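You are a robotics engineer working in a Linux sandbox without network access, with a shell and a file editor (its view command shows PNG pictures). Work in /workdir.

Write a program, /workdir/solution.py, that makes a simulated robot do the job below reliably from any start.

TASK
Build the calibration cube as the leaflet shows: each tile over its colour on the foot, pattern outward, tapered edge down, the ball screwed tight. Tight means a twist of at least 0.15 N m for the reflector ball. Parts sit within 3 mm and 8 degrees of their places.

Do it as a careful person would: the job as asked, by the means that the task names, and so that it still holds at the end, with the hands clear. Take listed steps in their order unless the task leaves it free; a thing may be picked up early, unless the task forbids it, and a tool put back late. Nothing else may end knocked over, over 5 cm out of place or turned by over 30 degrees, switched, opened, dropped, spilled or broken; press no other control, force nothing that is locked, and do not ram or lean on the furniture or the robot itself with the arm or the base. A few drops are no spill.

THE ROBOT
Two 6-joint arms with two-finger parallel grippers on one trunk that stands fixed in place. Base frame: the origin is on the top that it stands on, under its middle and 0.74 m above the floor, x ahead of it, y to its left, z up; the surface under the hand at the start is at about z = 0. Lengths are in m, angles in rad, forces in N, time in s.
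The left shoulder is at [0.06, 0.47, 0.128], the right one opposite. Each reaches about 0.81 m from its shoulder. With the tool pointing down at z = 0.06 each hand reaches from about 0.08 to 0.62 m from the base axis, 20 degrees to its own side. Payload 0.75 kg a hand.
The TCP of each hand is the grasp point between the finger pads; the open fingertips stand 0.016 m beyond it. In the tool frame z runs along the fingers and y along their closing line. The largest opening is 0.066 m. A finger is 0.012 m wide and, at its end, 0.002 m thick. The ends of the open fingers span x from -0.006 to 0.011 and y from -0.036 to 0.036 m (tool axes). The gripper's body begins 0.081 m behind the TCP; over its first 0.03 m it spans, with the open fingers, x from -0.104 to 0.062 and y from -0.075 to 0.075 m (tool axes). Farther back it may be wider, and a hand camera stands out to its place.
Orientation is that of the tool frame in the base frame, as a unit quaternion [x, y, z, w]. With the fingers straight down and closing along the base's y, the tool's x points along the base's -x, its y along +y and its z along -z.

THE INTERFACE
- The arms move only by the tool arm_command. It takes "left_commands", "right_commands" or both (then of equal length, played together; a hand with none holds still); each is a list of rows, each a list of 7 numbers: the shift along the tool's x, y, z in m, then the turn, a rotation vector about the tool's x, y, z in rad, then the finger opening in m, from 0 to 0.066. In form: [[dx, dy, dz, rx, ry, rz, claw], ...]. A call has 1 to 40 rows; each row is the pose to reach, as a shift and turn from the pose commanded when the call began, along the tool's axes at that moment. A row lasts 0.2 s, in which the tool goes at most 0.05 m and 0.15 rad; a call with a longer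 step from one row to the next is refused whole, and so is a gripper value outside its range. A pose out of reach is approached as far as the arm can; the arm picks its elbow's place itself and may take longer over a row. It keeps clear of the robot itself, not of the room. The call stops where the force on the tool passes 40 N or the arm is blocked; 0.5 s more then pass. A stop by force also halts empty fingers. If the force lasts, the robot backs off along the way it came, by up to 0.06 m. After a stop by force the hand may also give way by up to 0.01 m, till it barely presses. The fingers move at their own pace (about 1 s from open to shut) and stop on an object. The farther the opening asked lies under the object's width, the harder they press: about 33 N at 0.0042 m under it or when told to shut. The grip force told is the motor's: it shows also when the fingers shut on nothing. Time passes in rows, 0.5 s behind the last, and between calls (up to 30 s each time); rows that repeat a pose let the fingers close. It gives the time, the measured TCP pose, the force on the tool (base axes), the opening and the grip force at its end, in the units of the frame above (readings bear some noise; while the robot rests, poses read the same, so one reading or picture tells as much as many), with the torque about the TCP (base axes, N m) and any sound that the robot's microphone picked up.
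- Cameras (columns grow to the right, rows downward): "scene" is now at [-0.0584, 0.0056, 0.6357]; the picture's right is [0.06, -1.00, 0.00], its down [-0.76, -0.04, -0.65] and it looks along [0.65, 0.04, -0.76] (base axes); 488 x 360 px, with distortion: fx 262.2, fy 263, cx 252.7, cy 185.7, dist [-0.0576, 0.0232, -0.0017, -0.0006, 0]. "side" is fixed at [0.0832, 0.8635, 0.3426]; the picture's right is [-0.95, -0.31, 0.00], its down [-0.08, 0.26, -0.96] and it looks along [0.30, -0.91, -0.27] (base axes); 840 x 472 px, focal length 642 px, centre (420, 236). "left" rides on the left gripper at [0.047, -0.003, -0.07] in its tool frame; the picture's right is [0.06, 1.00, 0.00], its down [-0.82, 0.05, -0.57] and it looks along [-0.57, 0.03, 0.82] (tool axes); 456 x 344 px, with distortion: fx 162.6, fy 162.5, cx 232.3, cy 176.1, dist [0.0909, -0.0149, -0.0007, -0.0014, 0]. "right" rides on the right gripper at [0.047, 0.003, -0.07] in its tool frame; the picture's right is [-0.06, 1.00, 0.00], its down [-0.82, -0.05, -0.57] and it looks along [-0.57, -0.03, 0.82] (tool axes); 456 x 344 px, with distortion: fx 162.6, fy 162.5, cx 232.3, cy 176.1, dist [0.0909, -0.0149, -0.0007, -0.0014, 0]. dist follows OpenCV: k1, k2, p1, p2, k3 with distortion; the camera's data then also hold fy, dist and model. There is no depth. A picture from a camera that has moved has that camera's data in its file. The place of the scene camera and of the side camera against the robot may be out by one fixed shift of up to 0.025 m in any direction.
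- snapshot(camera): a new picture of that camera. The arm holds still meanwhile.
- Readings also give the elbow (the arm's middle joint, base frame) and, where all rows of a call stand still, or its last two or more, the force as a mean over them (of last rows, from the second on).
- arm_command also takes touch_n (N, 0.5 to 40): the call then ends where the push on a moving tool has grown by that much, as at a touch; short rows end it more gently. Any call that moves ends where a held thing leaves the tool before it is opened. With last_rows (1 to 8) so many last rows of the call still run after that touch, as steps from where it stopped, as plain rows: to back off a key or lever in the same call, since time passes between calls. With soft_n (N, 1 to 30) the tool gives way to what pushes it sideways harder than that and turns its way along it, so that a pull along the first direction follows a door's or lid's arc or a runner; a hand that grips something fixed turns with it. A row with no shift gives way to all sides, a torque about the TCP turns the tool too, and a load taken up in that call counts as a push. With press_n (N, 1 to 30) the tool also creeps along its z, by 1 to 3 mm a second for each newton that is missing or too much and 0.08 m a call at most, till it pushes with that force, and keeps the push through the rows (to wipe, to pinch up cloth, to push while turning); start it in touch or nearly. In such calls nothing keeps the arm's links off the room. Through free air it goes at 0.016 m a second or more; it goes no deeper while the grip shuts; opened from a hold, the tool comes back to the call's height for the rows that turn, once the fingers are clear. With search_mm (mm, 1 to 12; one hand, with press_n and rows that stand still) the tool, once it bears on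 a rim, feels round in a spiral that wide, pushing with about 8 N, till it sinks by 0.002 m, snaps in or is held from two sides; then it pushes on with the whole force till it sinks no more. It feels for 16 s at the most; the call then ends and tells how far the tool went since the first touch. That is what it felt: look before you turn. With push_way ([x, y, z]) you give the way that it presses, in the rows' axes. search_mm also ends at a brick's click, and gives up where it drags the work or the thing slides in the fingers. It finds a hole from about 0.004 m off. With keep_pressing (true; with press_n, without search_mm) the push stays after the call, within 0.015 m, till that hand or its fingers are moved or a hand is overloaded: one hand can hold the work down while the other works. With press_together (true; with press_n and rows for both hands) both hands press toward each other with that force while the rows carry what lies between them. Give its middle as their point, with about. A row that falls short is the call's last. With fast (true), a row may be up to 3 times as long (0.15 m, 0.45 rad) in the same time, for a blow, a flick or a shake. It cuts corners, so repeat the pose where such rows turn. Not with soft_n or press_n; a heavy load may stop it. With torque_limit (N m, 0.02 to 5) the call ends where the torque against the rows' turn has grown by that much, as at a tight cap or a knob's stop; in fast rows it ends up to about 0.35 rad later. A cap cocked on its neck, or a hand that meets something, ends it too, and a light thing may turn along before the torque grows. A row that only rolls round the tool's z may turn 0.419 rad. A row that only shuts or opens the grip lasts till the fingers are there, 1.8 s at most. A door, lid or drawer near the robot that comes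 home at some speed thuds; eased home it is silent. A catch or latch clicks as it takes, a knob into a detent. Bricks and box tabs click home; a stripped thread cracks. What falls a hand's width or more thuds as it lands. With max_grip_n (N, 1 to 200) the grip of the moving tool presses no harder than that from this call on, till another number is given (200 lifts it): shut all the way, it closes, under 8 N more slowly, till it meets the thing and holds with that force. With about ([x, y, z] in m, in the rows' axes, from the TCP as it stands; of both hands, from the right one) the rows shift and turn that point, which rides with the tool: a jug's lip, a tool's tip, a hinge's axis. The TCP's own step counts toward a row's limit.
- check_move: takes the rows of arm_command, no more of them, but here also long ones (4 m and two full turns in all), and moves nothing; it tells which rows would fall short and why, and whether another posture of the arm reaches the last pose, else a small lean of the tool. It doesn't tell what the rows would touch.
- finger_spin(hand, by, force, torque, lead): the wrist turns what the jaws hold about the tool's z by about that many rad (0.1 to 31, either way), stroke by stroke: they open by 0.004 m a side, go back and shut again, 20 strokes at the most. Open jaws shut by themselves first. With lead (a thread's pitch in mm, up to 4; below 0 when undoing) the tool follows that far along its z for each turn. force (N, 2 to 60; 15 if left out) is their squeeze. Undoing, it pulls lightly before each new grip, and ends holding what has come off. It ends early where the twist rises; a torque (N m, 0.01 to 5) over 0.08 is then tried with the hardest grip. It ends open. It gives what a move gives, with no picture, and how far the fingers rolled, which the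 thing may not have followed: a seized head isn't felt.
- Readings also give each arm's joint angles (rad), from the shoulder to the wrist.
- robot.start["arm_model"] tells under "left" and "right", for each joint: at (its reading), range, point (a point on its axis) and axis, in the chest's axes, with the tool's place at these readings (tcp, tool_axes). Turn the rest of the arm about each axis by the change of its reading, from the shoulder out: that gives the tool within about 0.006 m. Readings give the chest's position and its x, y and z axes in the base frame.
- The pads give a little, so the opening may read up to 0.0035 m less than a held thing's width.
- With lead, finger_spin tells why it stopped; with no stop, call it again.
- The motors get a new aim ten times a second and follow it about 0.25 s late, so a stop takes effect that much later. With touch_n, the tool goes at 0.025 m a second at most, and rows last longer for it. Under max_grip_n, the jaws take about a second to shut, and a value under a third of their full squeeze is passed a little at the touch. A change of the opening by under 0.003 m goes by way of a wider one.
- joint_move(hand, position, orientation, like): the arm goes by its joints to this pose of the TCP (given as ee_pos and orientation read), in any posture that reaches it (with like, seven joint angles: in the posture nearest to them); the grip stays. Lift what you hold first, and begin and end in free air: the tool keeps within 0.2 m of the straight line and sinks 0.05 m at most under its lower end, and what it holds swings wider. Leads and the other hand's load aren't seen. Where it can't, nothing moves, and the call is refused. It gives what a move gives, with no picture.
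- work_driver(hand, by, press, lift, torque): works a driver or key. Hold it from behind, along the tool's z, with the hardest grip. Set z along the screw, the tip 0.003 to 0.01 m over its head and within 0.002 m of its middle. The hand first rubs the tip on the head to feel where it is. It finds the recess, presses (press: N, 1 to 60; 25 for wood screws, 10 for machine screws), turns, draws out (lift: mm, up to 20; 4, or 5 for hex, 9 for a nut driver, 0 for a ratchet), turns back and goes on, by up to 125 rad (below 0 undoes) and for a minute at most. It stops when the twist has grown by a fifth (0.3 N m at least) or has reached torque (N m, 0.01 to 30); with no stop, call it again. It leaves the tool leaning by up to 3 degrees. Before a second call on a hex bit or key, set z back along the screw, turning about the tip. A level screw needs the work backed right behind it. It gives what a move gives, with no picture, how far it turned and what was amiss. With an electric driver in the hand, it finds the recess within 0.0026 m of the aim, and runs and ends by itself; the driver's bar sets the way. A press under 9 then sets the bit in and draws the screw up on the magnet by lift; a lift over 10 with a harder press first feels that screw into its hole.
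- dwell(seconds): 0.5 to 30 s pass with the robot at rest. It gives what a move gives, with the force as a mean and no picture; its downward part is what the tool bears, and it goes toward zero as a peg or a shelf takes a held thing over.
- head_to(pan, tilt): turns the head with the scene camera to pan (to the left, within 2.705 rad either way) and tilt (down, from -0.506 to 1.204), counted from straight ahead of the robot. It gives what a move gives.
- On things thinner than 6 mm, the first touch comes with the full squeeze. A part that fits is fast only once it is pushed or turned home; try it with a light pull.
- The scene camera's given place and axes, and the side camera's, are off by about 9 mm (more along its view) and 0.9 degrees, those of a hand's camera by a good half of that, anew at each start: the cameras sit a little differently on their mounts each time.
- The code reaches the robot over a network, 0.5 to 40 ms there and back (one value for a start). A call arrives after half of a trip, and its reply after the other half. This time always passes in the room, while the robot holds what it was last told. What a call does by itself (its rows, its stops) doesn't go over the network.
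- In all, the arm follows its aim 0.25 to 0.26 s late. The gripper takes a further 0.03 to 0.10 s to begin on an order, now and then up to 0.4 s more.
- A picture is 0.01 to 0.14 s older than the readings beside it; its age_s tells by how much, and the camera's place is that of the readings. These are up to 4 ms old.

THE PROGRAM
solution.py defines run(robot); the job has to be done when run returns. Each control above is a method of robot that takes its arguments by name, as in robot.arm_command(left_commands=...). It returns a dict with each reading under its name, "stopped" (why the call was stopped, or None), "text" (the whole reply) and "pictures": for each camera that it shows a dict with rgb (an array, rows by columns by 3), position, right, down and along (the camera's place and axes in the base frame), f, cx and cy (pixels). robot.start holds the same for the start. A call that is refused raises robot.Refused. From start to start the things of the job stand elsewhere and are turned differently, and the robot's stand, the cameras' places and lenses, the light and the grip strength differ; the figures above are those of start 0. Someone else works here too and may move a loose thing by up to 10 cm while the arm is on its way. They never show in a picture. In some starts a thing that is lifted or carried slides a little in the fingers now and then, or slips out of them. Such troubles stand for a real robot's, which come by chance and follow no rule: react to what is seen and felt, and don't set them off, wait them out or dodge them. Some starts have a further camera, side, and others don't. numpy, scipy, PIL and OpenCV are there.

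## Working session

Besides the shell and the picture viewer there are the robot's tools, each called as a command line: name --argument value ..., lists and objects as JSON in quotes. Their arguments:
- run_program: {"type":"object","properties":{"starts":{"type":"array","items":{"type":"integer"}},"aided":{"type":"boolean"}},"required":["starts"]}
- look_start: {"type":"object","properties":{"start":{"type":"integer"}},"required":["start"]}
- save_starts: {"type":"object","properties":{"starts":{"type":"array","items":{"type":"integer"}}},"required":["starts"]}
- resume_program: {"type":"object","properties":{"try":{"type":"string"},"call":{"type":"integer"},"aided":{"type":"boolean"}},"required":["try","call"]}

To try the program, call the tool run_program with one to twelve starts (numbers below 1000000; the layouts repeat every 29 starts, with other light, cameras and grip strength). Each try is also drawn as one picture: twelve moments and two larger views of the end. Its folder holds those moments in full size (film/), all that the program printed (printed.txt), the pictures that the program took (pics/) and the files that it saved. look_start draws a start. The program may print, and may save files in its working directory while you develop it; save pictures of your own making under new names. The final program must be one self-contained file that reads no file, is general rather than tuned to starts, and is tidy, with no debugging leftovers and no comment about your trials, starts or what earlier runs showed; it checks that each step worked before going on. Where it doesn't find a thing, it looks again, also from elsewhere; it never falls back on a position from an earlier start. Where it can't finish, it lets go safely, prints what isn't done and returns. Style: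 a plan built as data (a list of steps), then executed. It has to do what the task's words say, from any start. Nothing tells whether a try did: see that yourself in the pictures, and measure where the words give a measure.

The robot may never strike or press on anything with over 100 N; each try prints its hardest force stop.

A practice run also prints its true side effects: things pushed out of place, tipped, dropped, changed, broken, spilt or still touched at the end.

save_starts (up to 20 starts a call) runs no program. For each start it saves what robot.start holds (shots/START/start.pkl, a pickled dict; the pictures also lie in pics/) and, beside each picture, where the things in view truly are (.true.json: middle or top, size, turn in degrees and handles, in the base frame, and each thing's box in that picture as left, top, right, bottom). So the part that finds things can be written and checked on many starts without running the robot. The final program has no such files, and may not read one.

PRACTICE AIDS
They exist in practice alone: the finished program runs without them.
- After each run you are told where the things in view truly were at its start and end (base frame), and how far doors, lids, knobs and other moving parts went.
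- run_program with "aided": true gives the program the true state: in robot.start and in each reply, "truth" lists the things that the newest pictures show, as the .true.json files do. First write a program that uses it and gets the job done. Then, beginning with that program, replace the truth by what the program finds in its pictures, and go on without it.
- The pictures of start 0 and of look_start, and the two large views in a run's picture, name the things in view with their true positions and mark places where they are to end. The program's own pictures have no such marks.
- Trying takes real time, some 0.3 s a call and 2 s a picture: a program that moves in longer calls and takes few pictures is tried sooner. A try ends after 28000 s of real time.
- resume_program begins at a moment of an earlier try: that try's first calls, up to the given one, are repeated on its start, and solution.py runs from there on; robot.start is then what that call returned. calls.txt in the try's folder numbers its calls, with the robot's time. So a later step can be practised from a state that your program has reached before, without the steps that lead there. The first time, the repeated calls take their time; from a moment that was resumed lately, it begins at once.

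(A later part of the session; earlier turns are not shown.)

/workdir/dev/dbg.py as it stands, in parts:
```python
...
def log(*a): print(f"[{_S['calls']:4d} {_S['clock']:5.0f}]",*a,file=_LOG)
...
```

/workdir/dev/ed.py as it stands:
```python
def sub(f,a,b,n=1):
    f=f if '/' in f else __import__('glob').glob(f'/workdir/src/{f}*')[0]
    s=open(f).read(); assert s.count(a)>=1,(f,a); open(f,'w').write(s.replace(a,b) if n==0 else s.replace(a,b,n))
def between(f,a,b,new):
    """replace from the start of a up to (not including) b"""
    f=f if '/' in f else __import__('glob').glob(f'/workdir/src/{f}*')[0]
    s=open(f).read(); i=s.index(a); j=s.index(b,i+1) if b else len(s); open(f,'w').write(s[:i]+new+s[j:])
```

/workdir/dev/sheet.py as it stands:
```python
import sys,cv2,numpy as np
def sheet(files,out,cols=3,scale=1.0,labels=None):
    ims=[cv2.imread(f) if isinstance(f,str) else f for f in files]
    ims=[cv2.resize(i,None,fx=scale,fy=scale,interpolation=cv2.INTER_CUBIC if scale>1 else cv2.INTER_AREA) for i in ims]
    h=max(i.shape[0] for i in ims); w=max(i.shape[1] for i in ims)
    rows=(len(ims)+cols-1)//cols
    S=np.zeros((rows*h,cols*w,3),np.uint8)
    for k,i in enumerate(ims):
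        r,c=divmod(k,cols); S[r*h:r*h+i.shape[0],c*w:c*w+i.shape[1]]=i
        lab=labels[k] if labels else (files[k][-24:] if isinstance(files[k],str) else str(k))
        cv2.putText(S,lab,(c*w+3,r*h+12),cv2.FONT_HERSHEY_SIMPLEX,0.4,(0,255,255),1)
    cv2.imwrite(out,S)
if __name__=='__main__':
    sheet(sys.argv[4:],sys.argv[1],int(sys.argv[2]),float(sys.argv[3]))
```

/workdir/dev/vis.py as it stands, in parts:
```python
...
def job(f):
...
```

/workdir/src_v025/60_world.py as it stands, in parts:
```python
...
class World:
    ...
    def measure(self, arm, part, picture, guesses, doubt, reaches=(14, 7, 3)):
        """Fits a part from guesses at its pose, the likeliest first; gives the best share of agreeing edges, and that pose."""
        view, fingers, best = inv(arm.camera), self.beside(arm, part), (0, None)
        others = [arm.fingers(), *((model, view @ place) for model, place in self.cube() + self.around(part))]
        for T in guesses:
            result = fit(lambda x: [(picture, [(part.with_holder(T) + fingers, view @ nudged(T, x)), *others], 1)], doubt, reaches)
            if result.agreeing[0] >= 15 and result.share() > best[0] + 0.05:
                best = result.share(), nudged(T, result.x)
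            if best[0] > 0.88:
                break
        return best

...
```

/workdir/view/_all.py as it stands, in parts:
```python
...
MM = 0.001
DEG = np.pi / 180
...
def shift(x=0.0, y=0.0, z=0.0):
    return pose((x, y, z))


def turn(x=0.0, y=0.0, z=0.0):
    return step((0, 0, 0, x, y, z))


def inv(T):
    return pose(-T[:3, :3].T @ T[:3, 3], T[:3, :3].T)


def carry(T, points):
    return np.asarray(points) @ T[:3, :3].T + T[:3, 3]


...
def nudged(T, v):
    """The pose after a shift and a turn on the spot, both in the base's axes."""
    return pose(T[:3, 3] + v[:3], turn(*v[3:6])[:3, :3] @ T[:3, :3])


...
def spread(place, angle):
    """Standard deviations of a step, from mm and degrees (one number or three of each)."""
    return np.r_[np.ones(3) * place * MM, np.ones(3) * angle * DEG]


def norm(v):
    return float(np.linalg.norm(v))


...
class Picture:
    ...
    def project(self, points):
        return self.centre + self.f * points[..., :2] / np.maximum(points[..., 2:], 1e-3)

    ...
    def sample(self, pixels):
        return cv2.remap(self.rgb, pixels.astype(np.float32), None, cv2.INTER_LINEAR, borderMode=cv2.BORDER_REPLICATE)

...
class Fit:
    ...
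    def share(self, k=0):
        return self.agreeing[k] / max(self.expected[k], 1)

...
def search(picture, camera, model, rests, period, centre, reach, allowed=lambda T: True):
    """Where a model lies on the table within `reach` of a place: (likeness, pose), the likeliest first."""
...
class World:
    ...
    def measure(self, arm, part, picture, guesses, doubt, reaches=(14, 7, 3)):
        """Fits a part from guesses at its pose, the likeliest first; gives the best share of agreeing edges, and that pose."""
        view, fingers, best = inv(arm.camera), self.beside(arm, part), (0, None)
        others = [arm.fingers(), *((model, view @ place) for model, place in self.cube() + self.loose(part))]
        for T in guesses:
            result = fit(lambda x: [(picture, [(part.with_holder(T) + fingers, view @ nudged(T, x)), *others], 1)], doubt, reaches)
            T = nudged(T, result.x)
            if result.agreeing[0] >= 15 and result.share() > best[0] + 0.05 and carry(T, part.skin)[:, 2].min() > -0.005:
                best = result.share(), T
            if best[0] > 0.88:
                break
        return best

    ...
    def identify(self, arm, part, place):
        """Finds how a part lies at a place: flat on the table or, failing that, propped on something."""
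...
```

run_program --starts '[18,19,20,21]' --aided true

```text
start 18: the program ran to its end; ended at 822 s after 285 calls; force stops 0; side effects: none; picture: runs/029_start18/film.png
truly, at the start (base frame, m): cube frame middle [0.271, 0.104, 0.028], turned 85.0 degrees; red marker tile middle [0.241, -0.374, 0.031], turned -84.0 degrees; green marker tile middle [0.227, -0.243, 0.031], turned -84.0 degrees; blue marker tile middle [0.248, -0.44, 0.031], turned -84.0 degrees; yellow marker tile middle [0.234, -0.308, 0.031], turned -84.0 degrees; cube lid middle [0.366, -0.206, 0.009], turned 18.0 degrees; reflector ball middle [0.296, 0.035, 0.019], turned -153.0 degrees; target foot middle [0.288, -0.072, 0.069], turned -90.0 degrees; tile holder middle [0.238, -0.341, 0.009], turned -84.0 degrees; calibration cube leaflet middle [0.551, -0.086, 0.133], turned -91.0 degrees
truly, at the end (base frame, m): cube frame middle [0.288, -0.072, 0.088], turned -90.0 degrees; red marker tile middle [0.241, -0.374, 0.031], turned -84.0 degrees; green marker tile middle [0.227, -0.243, 0.031], turned -84.0 degrees; blue marker tile middle [0.248, -0.44, 0.031], turned -84.0 degrees; yellow marker tile middle [0.234, -0.308, 0.031], turned -84.0 degrees; cube lid middle [0.288, -0.072, 0.122], turned 90.0 degrees; reflector ball middle [0.297, 0.021, 0.019], turned -160.0 degrees; tile holder middle [0.238, -0.341, 0.009], turned -84.0 degrees; target foot middle [0.288, -0.072, 0.069], turned -90.0 degrees; calibration cube leaflet middle [0.551, -0.086, 0.133], turned -91.0 degrees
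Could not put the frame on the foot: the frame slipped out of the fingers.
Could not put the frame on the foot: the frame slipped out of the fingers.
Could not put the frame on the foot: the frame slipped out of the fingers.
Could not put the lid on: the lid slipped out of the fingers.
Could not put the lid on: the lid slipped out of the fingers.
Could not put the lid on: the fingers did not shut on the lid as they should.
Could not put the lid on: the fingers did not shut on the lid as they should.
Could not put the lid on: the lid has to be taken anew.
Could not put the lid on: the lid slipped out of the fingers.
The cube is built.

start 19: the program ran to its end; ended at 2375 s after 579 calls; force stops 0; side effects: none; picture: runs/029_start19/film.png
truly, at the start (base frame, m): cube frame middle [0.27, 0.3, 0.028], turned -152.0 degrees; red marker tile middle [0.238, -0.23, 0.031], turned -93.0 degrees; green marker tile middle [0.245, -0.098, 0.031], turned -93.0 degrees; blue marker tile middle [0.235, -0.296, 0.031], turned -93.0 degrees; yellow marker tile middle [0.242, -0.164, 0.031], turned -93.0 degrees; cube lid middle [0.139, 0.097, 0.009], turned 92.0 degrees; reflector ball middle [0.15, 0.193, 0.019], turned 82.0 degrees; calibration cube leaflet middle [0.523, 0.012, 0.133], turned -89.0 degrees; target foot middle [0.288, 0.028, 0.069], turned -90.0 degrees; tile holder middle [0.24, -0.197, 0.009], turned -93.0 degrees
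truly, at the end (base frame, m): cube frame middle [0.288, 0.028, 0.088], turned 90.0 degrees; red marker tile middle [0.238, -0.23, 0.031], turned -93.0 degrees; green marker tile middle [0.245, -0.098, 0.031], turned -93.0 degrees; blue marker tile middle [0.235, -0.296, 0.031], turned -93.0 degrees; yellow marker tile middle [0.242, -0.164, 0.031], turned -93.0 degrees; cube lid middle [0.139, 0.1, 0.009], turned 85.0 degrees; reflector ball middle [0.15, 0.193, 0.019], turned 82.0 degrees; tile holder middle [0.24, -0.197, 0.009], turned -93.0 degrees
Could not put the frame on the foot: the frame slipped out of the fingers.
Could not put the frame on the foot: the frame slipped out of the fingers.
Could not put the lid on: the lid slipped out of the fingers.
Could not put the lid on: the lid is not where it seems to be.
Could not put the lid on: the lid is not where it seems to be.
Could not put the lid on: the lid is not where it seems to be.
Could not put the lid on: the lid is not where it seems to be.
Could not put the lid on: the lid is not where it seems to be.
Could not put the lid on: the lid is not where it seems to be.
Could not put the lid on: the lid is not where it seems to be.
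Could not put the lid on: the lid is not where it seems to be.
Could not put the lid on: the lid is not where it seems to be.
Not done: put the lid on; take the hands away

start 20: the program ran to its end; ended at 795 s after 266 calls; force stops 0; side effects: none; picture: runs/029_start20/film.png
truly, at the start (base frame, m): cube frame middle [0.321, 0.227, 0.028], turned 168.0 degrees; red marker tile middle [0.429, -0.265, 0.031], turned -94.0 degrees; green marker tile middle [0.438, -0.133, 0.031], turned -94.0 degrees; blue marker tile middle [0.424, -0.331, 0.031], turned -94.0 degrees; yellow marker tile middle [0.433, -0.199, 0.031], turned -94.0 degrees; cube lid middle [0.141, 0.057, 0.009], turned 17.0 degrees; reflector ball middle [0.396, 0.218, 0.019], turned 120.0 degrees; target foot middle [0.338, 0.028, 0.069], turned -90.0 degrees; tile holder middle [0.431, -0.232, 0.009], turned -94.0 degrees; calibration cube leaflet middle [0.601, 0.02, 0.133], turned -89.0 degrees
truly, at the end (base frame, m): cube frame middle [0.338, 0.028, 0.088], turned 90.0 degrees; red marker tile middle [0.429, -0.265, 0.031], turned -94.0 degrees; green marker tile middle [0.438, -0.133, 0.031], turned -94.0 degrees; blue marker tile middle [0.424, -0.331, 0.031], turned -94.0 degrees; yellow marker tile middle [0.433, -0.199, 0.031], turned -94.0 degrees; cube lid middle [0.338, 0.028, 0.122], turned -90.0 degrees; reflector ball middle [0.4, 0.189, 0.019], turned 114.0 degrees; tile holder middle [0.431, -0.232, 0.009], turned -94.0 degrees
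Could not put the frame on the foot: the frame slipped out of the fingers.
Could not put the frame on the foot: the frame slipped out of the fingers.
Could not put the frame on the foot: the frame slipped out of the fingers.
Could not put the lid on: the lid slipped out of the fingers.
Could not put the lid on: the lid slipped out of the fingers.
Could not put the lid on: the right arm has no free way.
Could not put the lid on: the fingers did not shut on the lid as they should.
Could not put the lid on: the lid slipped out of the fingers.
Could not put the lid on: the lid slipped out of the fingers.
The cube is built.

start 21: the program ran to its end; ended at 820 s after 260 calls; force stops 0; side effects: none; picture: runs/029_start21/film.png
truly, at the start (base frame, m): cube frame middle [0.324, 0.217, 0.028], turned -170.0 degrees; red marker tile middle [0.181, -0.274, 0.031], turned -62.0 degrees; green marker tile middle [0.119, -0.158, 0.031], turned -62.0 degrees; blue marker tile middle [0.212, -0.333, 0.031], turned -62.0 degrees; yellow marker tile middle [0.15, -0.216, 0.031], turned -62.0 degrees; cube lid middle [0.152, 0.196, 0.009], turned -173.0 degrees; reflector ball middle [0.232, 0.087, 0.019], turned -163.0 degrees; calibration cube leaflet middle [0.436, -0.066, 0.133], turned -85.0 degrees; tile holder middle [0.166, -0.245, 0.009], turned -62.0 degrees; target foot middle [0.188, -0.022, 0.069], turned -90.0 degrees
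truly, at the end (base frame, m): cube frame middle [0.188, -0.021, 0.088], turned -90.0 degrees; red marker tile middle [0.181, -0.274, 0.031], turned -62.0 degrees; green marker tile middle [0.119, -0.158, 0.031], turned -62.0 degrees; blue marker tile middle [0.212, -0.333, 0.031], turned -62.0 degrees; yellow marker tile middle [0.15, -0.216, 0.031], turned -62.0 degrees; cube lid middle [0.188, -0.021, 0.122], turned -90.0 degrees; reflector ball middle [0.303, 0.083, 0.012], turned 128.0 degrees; tile holder middle [0.166, -0.245, 0.009], turned -62.0 degrees; calibration cube leaflet middle [0.436, -0.067, 0.133], turned -86.0 degrees
Could not put the frame on the foot: the frame slipped out of the fingers.
Could not put the frame on the foot: the frame slipped out of the fingers.
Could not put the frame on the foot: the frame slipped out of the fingers.
Could not put the lid on: the lid slipped out of the fingers.
Could not put the lid on: the lid slipped out of the fingers.
Could not put the lid on: the lid slipped out of the fingers.
The cube is built.
```

```bash
cd /workdir; awk '/===== 6/{f=1} f' runs/029_start19/log.txt | grep -v " fit " | cut -c1-190 | head -48
```

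```text
[ 109   339] ===== 6 put the lid on
[ 109   339]   choose lid left  cost 0 [  -3.5    2.    26.  -173.9   46.6    0. ] lean 0 slant 0
[ 111   350]   travel left [  80.    9.  105.   -3.   66. -124.]
[ 112   350]      measure s036 lid 1 1.0 [ 2.2 -0.9  0.2 -0.1 -0.2 -1.6] mid [139.4  95.4   9.7] tilt 0
[ 114   354]      measure s037 lid 1 0.99 [ 0.   0.1 -0.1 -0.1  0.   0.1] mid [139.5  95.5   9.6] tilt 0
[ 116   358]      measure s038 lid 1 1.0 [-0.  -0.1 -0.2  0.1  0.1 -0. ] mid [139.4  95.4   9.4] tilt 0
[ 118   367]   settle [ 0.4 -0.   0.4  0.   0.  -0.1]
[ 119   368]   take lid F [0.7, -1.2, 2.3] Mz -0.05 w 20.2
[ 120   372]       TRUTH cube lid [0.139, 0.099, 0.028] yaw 92.0 tilt 1
[ 121   373]       TRUTH cube lid [0.139, 0.103, 0.054] yaw 92.0 tilt 2
[ 122   373]      measure s039 lid 27 1.0 [-0.1 -0.1 -0.2  0.  -0.  -0.2] mid [138.5 102.   53.5] tilt 2
[ 122   373]   check_hold True [ -3.1   1.8  25.6 173.9 -46.6   0. ]
[ 123   375]       TRUTH cube lid [0.139, 0.099, 0.203] yaw 92.0 tilt 2
[ 123   375]   DROP lid at [138.9  97.9 203.3]
[ 124   376]       TRUTH cube lid [0.139, 0.1, 0.009] yaw 85.0 tilt 0
[ 124   376]    !! arm_command None ['heard: thud']
[ 125   378]   TROUBLE in travel the lid slipped out of the fingers
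[ 125   378] recover
[ 128   383] ===== 6 put the lid on
[ 131   391]   find_foot [288.2  27.9   0.    0.    0.    0. ]
[ 131   391]   candidates lid [137.2 100.4   9.5]t0 [135.1  98.3   9.5]t180 [137.2 100.4   9.5]t0 [135.1  98.3   9.5]t180
[ 132   408]   travel right [ 82.  31.  69.  -0.  66. -14.]
[ 133   408]   candidates lid [136.3  97.2   9.5]t180 [136.3 101.6   9.5]t0 [136.3  97.2   9.5]t180 [136.  101.6   9.5]t0
[ 133   408]      measure s041 lid 4 1.0 [ 0.6  3.1 -3.8 -0.4  0.2 -0.4] mid [136.9 100.3   5.7] tilt 180
[ 133   408]   identify True
[ 133   408]   choose lid left passing cost 0.0 [-4.   0.  -6.5  0.  -0.   0. ] lean 180 slant 0
[ 135   419]   travel left [ 79.   9. 106.  -3.  65.  76.]
[ 136   419]      measure s042 lid 1 0
[ 136   419]   candidates lid [135.1 100.6   9.5]t180 [135.1 100.6   9.5]t180
[ 136   419]      measure s042 lid 1 0
[ 139   425]   find_foot [288.2  27.9   0.    0.    0.    0. ]
[ 139   425]   candidates lid [137.2 100.4   9.5]t0 [135.1  98.3   9.5]t180 [137.2 100.4   9.5]t0 [135.1  98.3   9.5]t180
[ 140   445]   travel right [ 82.  31.  69.  -0.  66. -14.]
[ 141   445]   candidates lid [137.2  98.3   9.5]t180 [137.2 100.4   9.5]t0 [137.2  98.3   9.5]t180 [137.2 100.4   9.5]t0
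[ 141   445]      measure s044 lid 4 1.0 [-0.1  2.4 -3.4 -0.2  0.1 -0.5] mid [137.1 100.7   6.1] tilt 180
[ 141   445]   identify True
[ 141   445]   choose lid left passing cost 0.0 [-4.   0.  -6.5  0.  -0.   0. ] lean 180 slant 0
[ 143   458]   travel left [ 79.   9. 105.  -3.  65.  76.]
[ 144   458]      measure s045 lid 1 0
[ 144   458]   candidates lid [135.4 100.4   9.5]t180 [135.4 100.4   9.5]t180
[ 144   458]      measure s045 lid 1 0
[ 147   464]   find_foot [288.2  27.9   0.    0.    0.    0. ]
[ 147   464]   candidates lid [137.2 100.4   9.5]t0 [135.1  98.3   9.5]t180 [137.2 100.4   9.5]t0 [135.1  98.3   9.5]t180
[ 148   484]   travel right [ 82.  31.  69.  -0.  66. -14.]
[ 149   484]   candidates lid [136.3  97.2   9.5]t180 [136.3  99.5   9.5]t0 [136.3  97.2   9.5]t180 [136.   99.5   9.5]t0
[ 149   484]      measure s047 lid 4 1.0 [ 0.3  3.  -4.1 -0.3  0.3 -0.4] mid [136.6 100.1   5.4] tilt 180
[ 149   484]   identify True
[ 149   484]   choose lid left passing cost 0.0 [-4.   0.  -6.5  0.  -0.   0. ] lean 180 slant 0
```

```bash
cd /workdir; for s in 18 20; do echo == $s; awk '/===== 6/{f=1} f' runs/029_start$s/log.txt | grep -v " fit \|candidates\|find_foot\|travel \|=====" | cut -c1-170 | awk '/DROP/{f=1} f' | head -100 | grep -v "^.*bring"; done
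```

```text
== 18
[ 131   417]   DROP lid at [ 333.6 -149.6  197.8]
[ 132   418]       TRUTH cube lid [0.337, -0.166, 0.016] yaw 39.0 tilt 21
[ 132   418]    !! arm_command None ['heard: thud']
[ 133   420] recover
[ 141   445]      measure s045 lid 4 0.53 [  -0.8    3.7   18.7   62.6 -168.7   -0.1] mid [ 334.2 -162.8    9.2] tilt 180
[ 141   445]      measure s045 lid 28 0.99 [-3.3  6.8 -2.1 18.8  8.9 28.4] mid [ 333.9 -162.3   14.8] tilt 21
[ 141   445]   identify True
[ 141   445]   choose lid right  cost 0 [ -2.   -3.5  26.  155.9  90.   -0. ] lean 0 slant 21
[ 143   452]      measure s046 lid 1 0.98 [-0.6  0.4  0.6  0.5  0.4  0.1] mid [ 333.5 -162.    15.3] tilt 21
[ 145   456]      measure s047 lid 1 0.98 [-0.4  0.2  0.4  0.1  0.1  0.1] mid [ 333.1 -161.7   15.7] tilt 21
[ 147   460]      measure s048 lid 1 0.97 [0.5 0.  0.  0.  0.  0. ] mid [ 333.6 -161.7   15.7] tilt 21
[ 148   464]   settle [-0.6  0.8 -0.4 -0.2  0.  -0.2]
[ 149   465]   take lid F [-2.0, -1.9, 0.0] Mz -0.07 w 20.0
[ 150   469]       TRUTH cube lid [0.336, -0.167, 0.034] yaw 39.0 tilt 21
[ 151   470]       TRUTH cube lid [0.333, -0.169, 0.059] yaw 39.0 tilt 21
[ 152   470]      measure s049 lid 27 0.96 [ 0.1 -0.1  0.2  0.1  0.4  0.1] mid [ 329.7 -164.5   58.7] tilt 22
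[ 152   470]   check_hold True [  -2.3   -3.9   26.4 -155.9  -90.    -0. ]
[ 153   472]       TRUTH cube lid [0.339, -0.161, 0.175] yaw 40.0 tilt 22
[ 153   472]   DROP lid at [ 334.5 -157.5  174.5]
[ 154   472]       TRUTH cube lid [0.33, -0.174, 0.013] yaw 23.0 tilt 10
[ 154   472]    !! arm_command None ['heard: thud']
[ 155   474] recover
[ 163   499]      measure s051 lid 3 0.76 [-0.4  3.1 -0.4  0.5  0.1  6.6] mid [ 326.3 -171.6    9.1] tilt 179
[ 163   499]      measure s051 lid 21 0.99 [  0.3   3.4 -10.6   9.2   0.4   9.1] mid [ 326.8 -169.9    7. ] tilt 171
[ 163   499]   identify True
[ 163   499]   choose lid right passing cost 0.6 [-0.  -4.  -7.3  0.  -0.  90. ] lean 180 slant 9
[ 165   507]      measure s052 lid 1 0.97 [-0.8  0.5  0.4  0.6  0.5 -0.2] mid [ 325.9 -169.4    7.5] tilt 170
[ 167   511]      measure s053 lid 1 0.95 [ 0.2  0.2 -0.2 -0.2 -0.8  0.1] mid [ 326.2 -169.1    7.3] tilt 170
[ 169   515]      measure s054 lid 1 0.97 [ 0.2  0.  -0.   0.1 -0.1 -0. ] mid [ 326.4 -169.1    7.3] tilt 170
[ 170   519]   settle [ 0.   1.3 -1.1 -0.2  0.2 -0. ]
[ 172   525]   take lid F [0.0, 1.0, -0.2] Mz 0.05 w 57.7
[ 173   529]       TRUTH cube lid [0.329, -0.176, 0.031] yaw 22.0 tilt 9
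[ 174   530]       TRUTH cube lid [0.327, -0.178, 0.056] yaw 22.0 tilt 8
[ 175   530]      measure s055 lid 27 0.99 [ 0.   0.1 -0.2  0.1  0.2 -0.4] mid [ 323.9 -173.8   49.3] tilt 172
[ 175   530]   check_hold True [-0.  -3.7 -4.6  0.1 -0.1 90. ]
[ 175   530]   best_meeting [ 378.7 -169.7  272.2  -66.3 -101.   -86.9]  cost 2.2 [   3.5   -0.    28.4 -173.9    0.    46.6] lean 30
[ 176   540]       TRUTH cube lid [0.382, -0.17, 0.262] yaw -30.0 tilt 76
[ 177   540]      measure s056 lid 27 0.89 [ 0.2  0.5 -0.4  0.4  0.6  0.2] mid [ 379.7 -159.5  262.8] tilt 103
[ 177   540]   check_hold True [-0.  -3.7 -4.6  0.1 -0.1 90. ]
[ 179   545]      measure s057 lid 9 0.92 [-1.1 -3.9 -1.  -0.8  0.8 -1.4] mid [ 378.6 -164.   262. ] tilt 104
[ 181   549]      measure s058 lid 1 0.94 [-0.3  0.3 -0.1  0.2 -0.1  0. ] mid [ 378.3 -163.7  261.9] tilt 104
[ 183   553]      measure s059 lid 1 0.96 [-0.1 -0.3  0.6  0.1 -0.1  0.1] mid [ 378.3 -164.1  262.6] tilt 104
[ 184   557]       TRUTH cube lid [0.384, -0.173, 0.264] yaw -30.0 tilt 76
[ 185   562]   settle [ 0.4  0.7 -1.  -0.   0.1 -0.2]
[ 186   563]       TRUTH cube lid [0.389, -0.178, 0.266] yaw -31.0 tilt 76
[ 187   564]       TRUTH cube lid [0.384, -0.173, 0.264] yaw -31.0 tilt 76
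[ 187   564]   TROUBLE in take the fingers did not shut on the lid as they should
[ 187   564]   TROUBLE in hand_over the fingers did not shut on the lid as they should
[ 187   564] recover
[ 190   572]       TRUTH cube lid [0.386, -0.172, 0.302] yaw -31.0 tilt 76
[ 191   572]      measure s060 lid 27 0.69 [ 0.2  0.6 -0.4  0.3  0.7  0.4] mid [ 382.5 -161.7  302.6] tilt 103
[ 191   572]   check_hold True [-0.  -3.7 -4.6  0.1 -0.1 90. ]
[ 191   572]   best_meeting [ 378.7 -169.7  272.2  -66.3 -101.   -86.9]  cost 2.2 [   3.5   -0.    28.4 -173.9    0.    46.6] lean 30
[ 192   582]       TRUTH cube lid [0.386, -0.172, 0.305] yaw -31.0 tilt 76
[ 193   583]       TRUTH cube lid [0.382, -0.171, 0.27] yaw -30.0 tilt 76
[ 194   583]      measure s061 lid 27 0.86 [ 0.2  0.4 -0.2  0.3  0.5  0. ] mid [ 379.4 -160.8  270.3] tilt 103
[ 194   583]   check_hold True [-0.  -3.7 -4.6  0.1 -0.1 90. ]
[ 196   589]      measure s062 lid 9 0.94 [-1.3 -3.  -3.4 -1.1  0.4 -1.2] mid [ 378.1 -164.2  266.9] tilt 104
[ 197   593]       TRUTH cube lid [0.382, -0.171, 0.267] yaw -30.0 tilt 76
[ 198   593]      measure s063 lid 1 0.94 [ 0.   0.  -0.6  0.1  0.1  0.2] mid [ 378.1 -164.2  266.3] tilt 104
[ 200   597]      measure s064 lid 1 0.95 [ 0.3 -0.1 -0.1  0.1  0.1  0.1] mid [ 378.3 -164.3  266.2] tilt 104
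[ 201   601]       TRUTH cube lid [0.384, -0.173, 0.267] yaw -30.0 tilt 76
[ 204   614]       TRUTH cube lid [0.386, -0.175, 0.266] yaw -30.0 tilt 76
[ 204   614]   settle [-0.8 -1.8 -0.8  0.1  0.1  0.3]
[ 205   616]       TRUTH cube lid [0.389, -0.178, 0.267] yaw -31.0 tilt 77
[ 206   617]       TRUTH cube lid [0.383, -0.172, 0.266] yaw -30.0 tilt 76
[ 206   617]   TROUBLE in take the fingers did not shut on the lid as they should
[ 206   617]   TROUBLE in hand_over the fingers did not shut on the lid as they should
[ 206   617] recover
[ 209   624]       TRUTH cube lid [0.382, -0.17, 0.302] yaw -31.0 tilt 76
[ 211   638]       TRUTH cube lid [0.354, -0.288, 0.077] yaw -1.0 tilt 1
[ 212   641]       TRUTH cube lid [0.353, -0.287, 0.019] yaw 0.0 tilt 1
[ 213   642]       TRUTH cube lid [0.354, -0.288, 0.009] yaw 0.0 tilt 0
[ 215   649]   set_down
[ 215   649] recover
[ 222   676]      measure s066 lid 3 1.0 [ 0.4  0.1 -0.8  0.   0.3  0.3] mid [ 352.3 -285.4    8.7] tilt 0
[ 222   676]   identify True
[ 222   676]   choose lid right  cost 0 [ -0.   -4.   26.  127.3 127.3  -0. ] lean 0 slant 0
[ 224   681]      measure s067 lid 1 1.0 [-0.5  1.1  0.3  0.3 -0.1 -0. ] mid [ 351.7 -284.4    8.9] tilt 0
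[ 226   685]      measure s068 lid 1 1.0 [-0.  -0.1 -0.   0.1 -0.2 -0.1] mid [ 351.7 -284.5    8.9] tilt 1
[ 228   689]      measure s069 lid 1 1.0 [ 0.4  0.1  0.  -0.1  0.3  0.1] mid [ 352.1 -284.3    9. ] tilt 0
[ 229   693]   settle [ 0.5 -0.  -0.1 -0.1  0.1  0.3]
[ 230   694]   take lid F [-2.3, -0.8, -0.4] Mz 0.01 w 20.8
[ 231   698]       TRUTH cube lid [0.354, -0.287, 0.03] yaw 0.0 tilt 1
[ 232   700]       TRUTH cube lid [0.351, -0.288, 0.056] yaw 0.0 tilt 2
[ 233   700]      measure s070 lid 27 1.0 [-0.  -0.  -0.2 -0.1 -0.1 -0.7] mid [ 349.4 -284.4   55.2] tilt 2
[ 233   700]   check_hold True [  -0.    -3.5   26.1 -127.2 -127.2   -0.1]
[ 234   702]       TRUTH cube lid [0.352, -0.232, 0.205] yaw 18.0 tilt 1
[ 234   702]   DROP lid at [ 348.1 -228.8  205.1]
[ 235   703]       TRUTH cube lid [0.347, -0.232, 0.013] yaw 20.0 tilt 7
[ 235   703]    !! arm_command None ['heard: thud']
[ 236   704]       TRUTH cube lid [0.346, -0.232, 0.009] yaw 24.0 tilt 0
[ 236   704] recover
[ 244   732]      measure s072 lid 3 1.0 [   3.2    4.3  -19.7   69.6 -165.8    0.1] mid [ 344.3 -229.1    8.8] tilt 0
[ 244   732]   identify True
[ 244   732]   choose lid right  cost 0 [ -0.   -4.   26.  127.3 127.3  -0. ] lean 0 slant 0
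[ 246   737]      measure s073 lid 1 1.0 [-1.1  0.  -0.  -0.2 -0.3 -0. ] mid [ 343.2 -229.1    8.7] tilt 0
[ 248   741]      measure s074 lid 1 1.0 [ 0.3  0.2  0.1  0.2 -0.1 -0. ] mid [ 343.5 -228.9    8.9] tilt 0
[ 250   745]      measure s075 lid 1 1.0 [0.2 0.3 0.1 0.2 0.1 0.1] mid [ 343.8 -228.6    9. ] tilt 0
[ 251   749]   settle [-0.5 -0.5 -0.5 -0.1 -0.2 -0.2]
== 20
[ 125   385]   DROP lid at [138.1  51.2 124.4]
[ 126   386]       TRUTH cube lid [0.142, 0.053, 0.009] yaw 17.0 tilt 0
[ 126   386]    !! arm_command None ['heard: thud']
[ 127   388] recover
[ 135   415]      measure s043 lid 3 1.0 [  0.7   5.1 -19.3 -53.6 171.7   0. ] mid [145.4  50.    9.2] tilt 0
[ 135   415]   identify True
[ 135   415]   choose lid left  cost 0.2 [  -1.5    0.    27.3 -179.3    0.    15.7] lean 10 slant 10
[ 138   428]      measure s044 lid 1 0.67 [-4.7  1.8  1.9  0.8  2.3  0.4] mid [141.1  51.6  11.1] tilt 2
[ 138   428]      measure s044 lid 1 0.92 [-0.4 -0.7  0.6  0.  -0.6 -1.1] mid [138.2  51.   10.1] tilt 1
[ 140   432]      measure s045 lid 1 0.78 [ 0.   0.2 -0.2  0.2  0.   0.3] mid [138.2  51.1   9.9] tilt 1
[ 142   436]      measure s046 lid 1 0.76 [ 1.1  0.4  0.2 -0.8  1.7 -0.1] mid [139.6  51.7  10.1] tilt 1
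[ 143   440]   settle [-1.4 -0.  -0.   0.  -0.2  0.1]
[ 144   442]   take lid F [0.2, -2.4, 0.9] Mz -0.02 w 20.9
[ 145   446]       TRUTH cube lid [0.141, 0.057, 0.026] yaw 17.0 tilt 1
[ 146   447]       TRUTH cube lid [0.14, 0.062, 0.05] yaw 17.0 tilt 3
[ 147   447]      measure s047 lid 27 1.0 [-1.6 -0.5 -0.4  0.6 -1.1  0. ] mid [136.   59.7  49.9] tilt 3
[ 147   447]   check_hold True [  -2.9    0.    27.6 -179.3    0.    16. ]
[ 148   450]       TRUTH cube lid [0.249, 0.032, 0.187] yaw 59.0 tilt 3
[ 148   450]   DROP lid at [245.4  32.1 188.3]
[ 149   451]       TRUTH cube lid [0.234, 0.025, 0.013] yaw 67.0 tilt 9
[ 149   451]    !! arm_command None ['heard: thud']
[ 150   452] recover
[ 158   482]      measure s049 lid 4 0.76 [ 2.7  0.8 -1.4  0.3 -0.5 -6.9] mid [235.4  20.7   8.1] tilt 179
[ 158   482]      measure s049 lid 28 0.94 [  2.5   1.3 -10.2   0.7  -8.6  -9.3] mid [236.4  21.1   7.4] tilt 171
[ 158   482]   identify True
[ 158   482]   choose lid right passing cost 3.7 [ -0.    0.3  -9.1  11.8 -11.8  89.4] lean 165 slant 23
[ 160   494]      measure s050 lid 1 0.9 [ 1.8  2.2  3.4  0.6  0.2 -0.2] mid [238.2  23.3  10.8] tilt 172
[ 162   498]      measure s051 lid 1 0.89 [-0.2  0.3  0.3 -0.4  0.1 -0. ] mid [238.   23.6  11.1] tilt 172
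[ 164   502]      measure s052 lid 1 0.9 [-0.3  1.   0.3 -0.1 -0.3 -0.1] mid [237.8  24.6  11.4] tilt 171
[ 166   511]   settle [ 0.6 -0.1  0.6  0.2  0.1 -0.1]
[ 168   516]       TRUTH cube lid [0.233, 0.023, 0.011] yaw 65.0 tilt 3
[ 168   516]   take lid F [-0.3, -1.1, 0.5] Mz -0.02 w 58.1
[ 169   520]       TRUTH cube lid [0.233, 0.022, 0.025] yaw 65.0 tilt 4
[ 170   522]       TRUTH cube lid [0.233, 0.018, 0.044] yaw 65.0 tilt 6
[ 171   522]      measure s053 lid 27 1.0 [ 0.3  0.3 -2.7 -1.4  5.7 -1.6] mid [236.5  17.   42.1] tilt 175
[ 171   522]   check_hold True [  1.    0.2  -8.2  12.5 -18.6  88.5]
[ 171   522]   best_meeting [ 380.8 -169.9  269.1    8.6 -120.1 -132.2]  cost 0.2 [  0.8  -1.3  27.3  85.6 148.2  -7.5] lean 10
[ 171   522]   TROUBLE in hand_over the right arm has no free way
[ 171   522] recover
[ 172   527]       TRUTH cube lid [0.233, 0.019, 0.047] yaw 65.0 tilt 5
[ 173   530]       TRUTH cube lid [0.233, 0.018, 0.08] yaw 65.0 tilt 7
[ 174   530]      measure s054 lid 27 0.99 [ 0.1 -0.  -0.1 -0.1  0.  -0. ] mid [236.3  15.3  78.3] tilt 174
[ 174   530]   check_hold True [  1.    0.2  -8.2  12.5 -18.6  88.5]
[ 174   530]   best_meeting [ 380.8 -169.9  269.1    8.6 -120.1 -132.2]  cost 0.2 [  0.8  -1.3  27.3  85.6 148.2  -7.5] lean 10
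[ 175   539]       TRUTH cube lid [0.394, -0.172, 0.27] yaw 4.0 tilt 95
[ 176   539]      measure s055 lid 27 0.81 [-0.1  1.2 -2.5  1.8  0.  -0.2] mid [ 383.9 -161.5  262.6] tilt 83
[ 176   539]   check_hold True [  0.8   3.1  -9.   14.1 -19.8  88.3]
[ 178   546]      measure s056 lid 9 0.96 [ 5.1 -6.5 10.5 -6.3  0.1 -1.6] mid [ 389.2 -168.   272. ] tilt 89
[ 180   550]      measure s057 lid 1 0.67 [ 0.1  0.6  0.7  0.1 -0.1  0.3] mid [ 389.3 -167.4  272.7] tilt 89
[ 182   554]      measure s058 lid 1 0.8 [-0.4  0.1  0.2  0.3 -0.1  0.1] mid [ 388.9 -167.3  272.9] tilt 89
[ 183   558]       TRUTH cube lid [0.395, -0.175, 0.271] yaw 3.0 tilt 95
[ 184   563]   settle [ 1.8  0.9  0.2  0.1 -0.2 -0.1]
[ 186   565]       TRUTH cube lid [0.397, -0.177, 0.271] yaw 3.0 tilt 95
[ 186   565]   TROUBLE in take the fingers did not shut on the lid as they should
[ 186   565]   TROUBLE in hand_over the fingers did not shut on the lid as they should
[ 186   565] recover
[ 188   570]       TRUTH cube lid [0.394, -0.174, 0.271] yaw 3.0 tilt 95
[ 189   573]       TRUTH cube lid [0.399, -0.178, 0.312] yaw 3.0 tilt 95
[ 191   587]       TRUTH cube lid [0.24, -0.157, 0.009] yaw 0.0 tilt 0
[ 191   587]    !! arm_command stopped in row 18 (right hand): the held thing left the tool; the commanded pose is now the measured one []
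[ 191   587]   TROUBLE in set_down the lid slipped out of the fingers
[ 191   587] recover
[ 199   615]      measure s060 lid 4 0
[ 199   615]      measure s060 lid 28 0
[ 199   615]   identify False
[ 201   624]      measure s061 lid 3 1.0 [ 1.3 -2.7 -2.8  0.2  0.1 -0.5] mid [ 240.2 -160.9    6.7] tilt 0
[ 201   624]   identify True
[ 201   624]   choose lid right  cost 1 [   0.9   -0.5   28.1 -166.5   44.6   29.4] lean 20 slant 20
[ 203   635]      measure s062 lid 1 0.99 [-4.4  2.5 -1.3  0.6 -0.7  0.1] mid [ 235.7 -158.5    5.4] tilt 1
[ 205   639]      measure s063 lid 1 0.96 [ 0.3  0.1 -0.1 -0.2  0.1  0.2] mid [ 236.  -158.3    5.3] tilt 1
[ 207   643]      measure s064 lid 1 0.79 [ 0.3  0.4  0.4 -0.1  0.4  0. ] mid [ 236.4 -157.9    5.7] tilt 1
[ 208   647]   settle [ 0.8 -0.7 -1.   0.1  0.  -0.1]
[ 209   648]   take lid F [-1.5, -2.0, 1.4] Mz -0.01 w 20.2
[ 210   652]       TRUTH cube lid [0.239, -0.158, 0.03] yaw -1.0 tilt 1
[ 211   654]       TRUTH cube lid [0.237, -0.16, 0.058] yaw -1.0 tilt 2
[ 212   654]      measure s065 lid 27 1.0 [ 0.  -0.2  0.2  0.   0.1 -0.5] mid [ 232.7 -162.1   54. ] tilt 2
[ 212   654]   check_hold True [   1.8   -1.1   28.7 -166.5   44.6   29.3]
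[ 213   655]       TRUTH cube lid [0.242, -0.149, 0.132] yaw -1.0 tilt 2
[ 213   655]   DROP lid at [ 237.8 -152.7  126.4]
[ 214   656]       TRUTH cube lid [0.24, -0.153, 0.01] yaw -7.0 tilt 0
[ 214   656]    !! arm_command None ['heard: thud']
[ 215   657] recover
[ 223   687]      measure s067 lid 4 0
[ 223   687]      measure s067 lid 28 0
[ 223   687]   identify False
[ 225   695]      measure s068 lid 4 1.0 [ 1.6 -2.8 -2.7  0.2  0.1  1.2] mid [ 240.4 -156.8    6.8] tilt 0
[ 225   695]   identify True
[ 225   695]   choose lid right  cost 1 [   0.9   -0.5   28.1 -166.5   44.6   29.4] lean 20 slant 20
[ 227   706]      measure s069 lid 1 1.0 [-4.9  2.3 -1.7  0.3 -0.8  0.1] mid [ 235.4 -154.6    5.1] tilt 1
[ 229   710]      measure s070 lid 1 0.98 [0.4 0.1 0.  0.1 0.3 0.1] mid [ 235.8 -154.5    5.2] tilt 1
[ 231   714]      measure s071 lid 1 0.94 [-0.   0.3  0.4 -0.1  0.1  0.2] mid [ 235.8 -154.1    5.5] tilt 0
[ 232   718]   settle [ 0.6 -0.8 -0.3 -0.   0.   0.2]
[ 233   720]   take lid F [1.2, 0.1, 1.5] Mz -0.01 w 20.4
[ 234   724]       TRUTH cube lid [0.238, -0.153, 0.03] yaw -5.0 tilt 1
[ 235   725]       TRUTH cube lid [0.237, -0.155, 0.056] yaw -5.0 tilt 2
[ 236   725]      measure s072 lid 27 1.0 [-0.5  0.3  0.   0.5 -0.1  1.4] mid [ 232.6 -156.9   52. ] tilt 1
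[ 236   725]   check_hold True [   1.4   -0.8   28.2 -166.5   44.6   29.3]
[ 237   730]       TRUTH cube lid [0.331, 0.028, 0.168] yaw -89.0 tilt 1
[ 239   735]       TRUTH cube lid [0.338, 0.029, 0.159] yaw -91.0 tilt 1
```

```bash
cd /workdir; cat > dev/t_a.py <<'E'
exec(open('/workdir/dev/vis.py').read())
ims=[];lab=[]
for f,c in (('19/s041',(137,100,9)),('19/s042',(137,100,9)),('20/s049',(236,21,13)),('20/s043',(145,50,9)),('18/s051',(326,-170,13)),('18/s045',(334,-162,15)),('18/s057',(378,-164,262)),('20/s056',(389,-168,272)),('18/s066',(352,-285,9)),('20/s061',(240,-161,7)),('20/s060',(240,-161,7)),('18/s055',(324,-174,55))):
    J=job(f'runs/029_start{f}.pkl'); u,v=J.pic.project(carry(inv(J.arm.camera),np.array(c)/1000)).astype(int)
    im=cv2.copyMakeBorder((255*(J.pic.rgb[...,::-1]/255)**0.6).astype(np.uint8),200,200,200,200,0)[v+100:v+300,u+100:u+300]; ims.append(im); lab.append(f)
sheet(ims,'view/a.png',4,1.8,lab)
E
python3 dev/t_a.py
```

```text
(no output)
```

View /workdir/view/a.png

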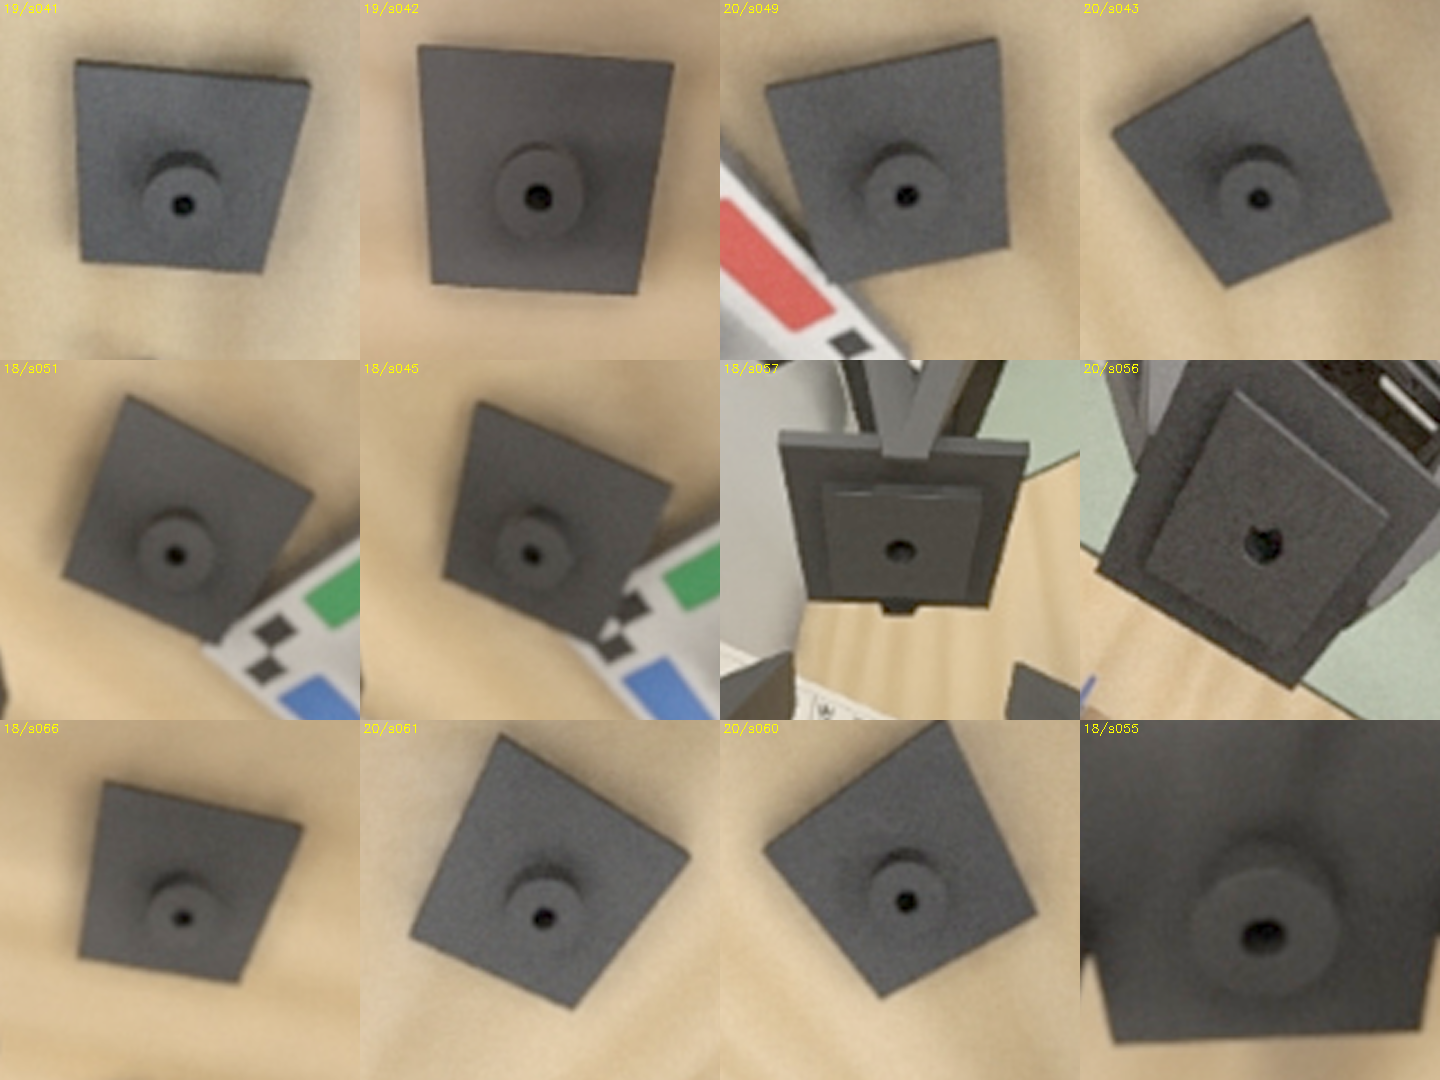

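```bash
cd /workdir; cat > dev/t_a.py <<'E'
exec(open('/workdir/dev/vis.py').read())
import re
OV=shift(z=0.013)@turn(y=np.pi)
def stat(pic,at):
    if inv(at)[2,3]<0: at=at@OV
    ring=lambda r,z:np.array([(r*np.cos(a),r*np.sin(a),z) for a in np.arange(36)*10*DEG])*MM
    L=lambda P:pic.sample(pic.project(carry(at,P))[None])[0].sum(1)
    top=np.median(L(ring(7,19)))
    return [round(float(np.sort(L(ring(11,z)))[:10].mean()/top),2) for z in (10,12,14)],round(float(np.degrees(np.arccos(inv(at)[2,3]/norm(at[:3,3])))))
for d in sorted(glob.glob('runs/029_start*')+glob.glob('runs/028_start1[67]')+glob.glob('runs/026_start15')):
    L=open(d+'/log.txt').read().split('\n'); n=0
    for i,l in enumerate(L):
        m=re.search(r'measure (s\d+) lid (\d+) ([\d.]+) .*mid \[(.*)\] tilt (\d+)',l)
        if not m: continue
        held=float(m[4].split()[2])>200 and int(m[2]) in(1,9)
        if not('identify' in L[i+1] or held) or n>5 and not held: continue
        n+=1; J=job(f'{d}/{m[1]}.pkl'); lid=J.parts['lid']
        if held: sh,T=J.measure(J.arm,lid,J.pic,[lid.pose],spread(7,3),(30,18,10,5,3))
        else: J.identify(J.arm,lid,np.array(m[4].split(),float)/1000); T=lid.pose
        print(d,m[1],'UNDER' if held else '',T is not None and stat(J.pic,inv(J.arm.camera)@T),flush=True)
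E
python3 - <<'E'
exec(open('/workdir/dev/ed.py').read())
sub('60','''            T = nudged(T, result.x)
            if result.agreeing[0] >= 15 and result.share() > best[0] + 0.05 and carry(T, part.skin)[:, 2].min() > -0.005:
                best = result.share(), T
''','''            if result.agreeing[0] >= 15 and result.share() > best[0] + 0.05:
                best = result.share(), nudged(T, result.x)
''')
E
python3 dev/t_a.py
```

```text
runs/026_start15 s079  ([0.65, 0.6, 0.58], 32)
runs/028_start16 s105  ([0.35, 0.23, 0.24], 30)
runs/028_start17 s085  ([0.52, 0.46, 0.47], 27)
runs/029_start18 s045  ([0.64, 0.54, 0.54], 30)
runs/029_start18 s051  ([0.68, 0.57, 0.51], 25)
runs/029_start18 s057 UNDER ([0.98, 0.98, 0.98], 45)
runs/029_start18 s058 UNDER ([0.96, 0.97, 0.97], 47)
runs/029_start18 s059 UNDER ([0.91, 0.92, 0.94], 51)
runs/029_start18 s062 UNDER ([0.98, 0.98, 0.98], 47)
runs/029_start18 s063 UNDER ([0.97, 0.98, 0.98], 47)
runs/029_start18 s064 UNDER ([0.94, 0.95, 0.95], 51)
runs/029_start19 s041  ([0.52, 0.37, 0.36], 30)
runs/029_start19 s044  ([0.51, 0.37, 0.35], 31)
runs/029_start19 s047  ([0.49, 0.33, 0.33], 30)
runs/029_start19 s050  ([0.49, 0.35, 0.35], 31)
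runs/029_start19 s053  ([0.45, 0.33, 0.34], 32)
runs/029_start19 s056  ([0.47, 0.34, 0.36], 31)
runs/029_start20 s043  ([0.5, 0.38, 0.36], 29)
runs/029_start20 s049  ([0.51, 0.42, 0.39], 25)
runs/029_start20 s056 UNDER ([0.48, 0.49, 0.52], 21)
runs/029_start20 s057 UNDER ([0.96, 0.95, 0.95], 24)
runs/029_start20 s058 UNDER ([0.96, 1.01, 1.0], 28)
runs/029_start20 s061  ([0.52, 0.45, 0.42], 27)
runs/029_start21 s054  ([0.44, 0.34, 0.3], 28)
runs/029_start21 s059  ([0.45, 0.35, 0.31], 29)
runs/029_start21 s065  ([0.98, 0.99, 0.99], 30)
runs/029_start21 s071 UNDER ([0.96, 0.95, 0.84], 21)
runs/029_start21 s072 UNDER ([0.97, 0.97, 0.88], 17)
runs/029_start21 s073 UNDER ([0.96, 0.95, 0.91], 22)
```

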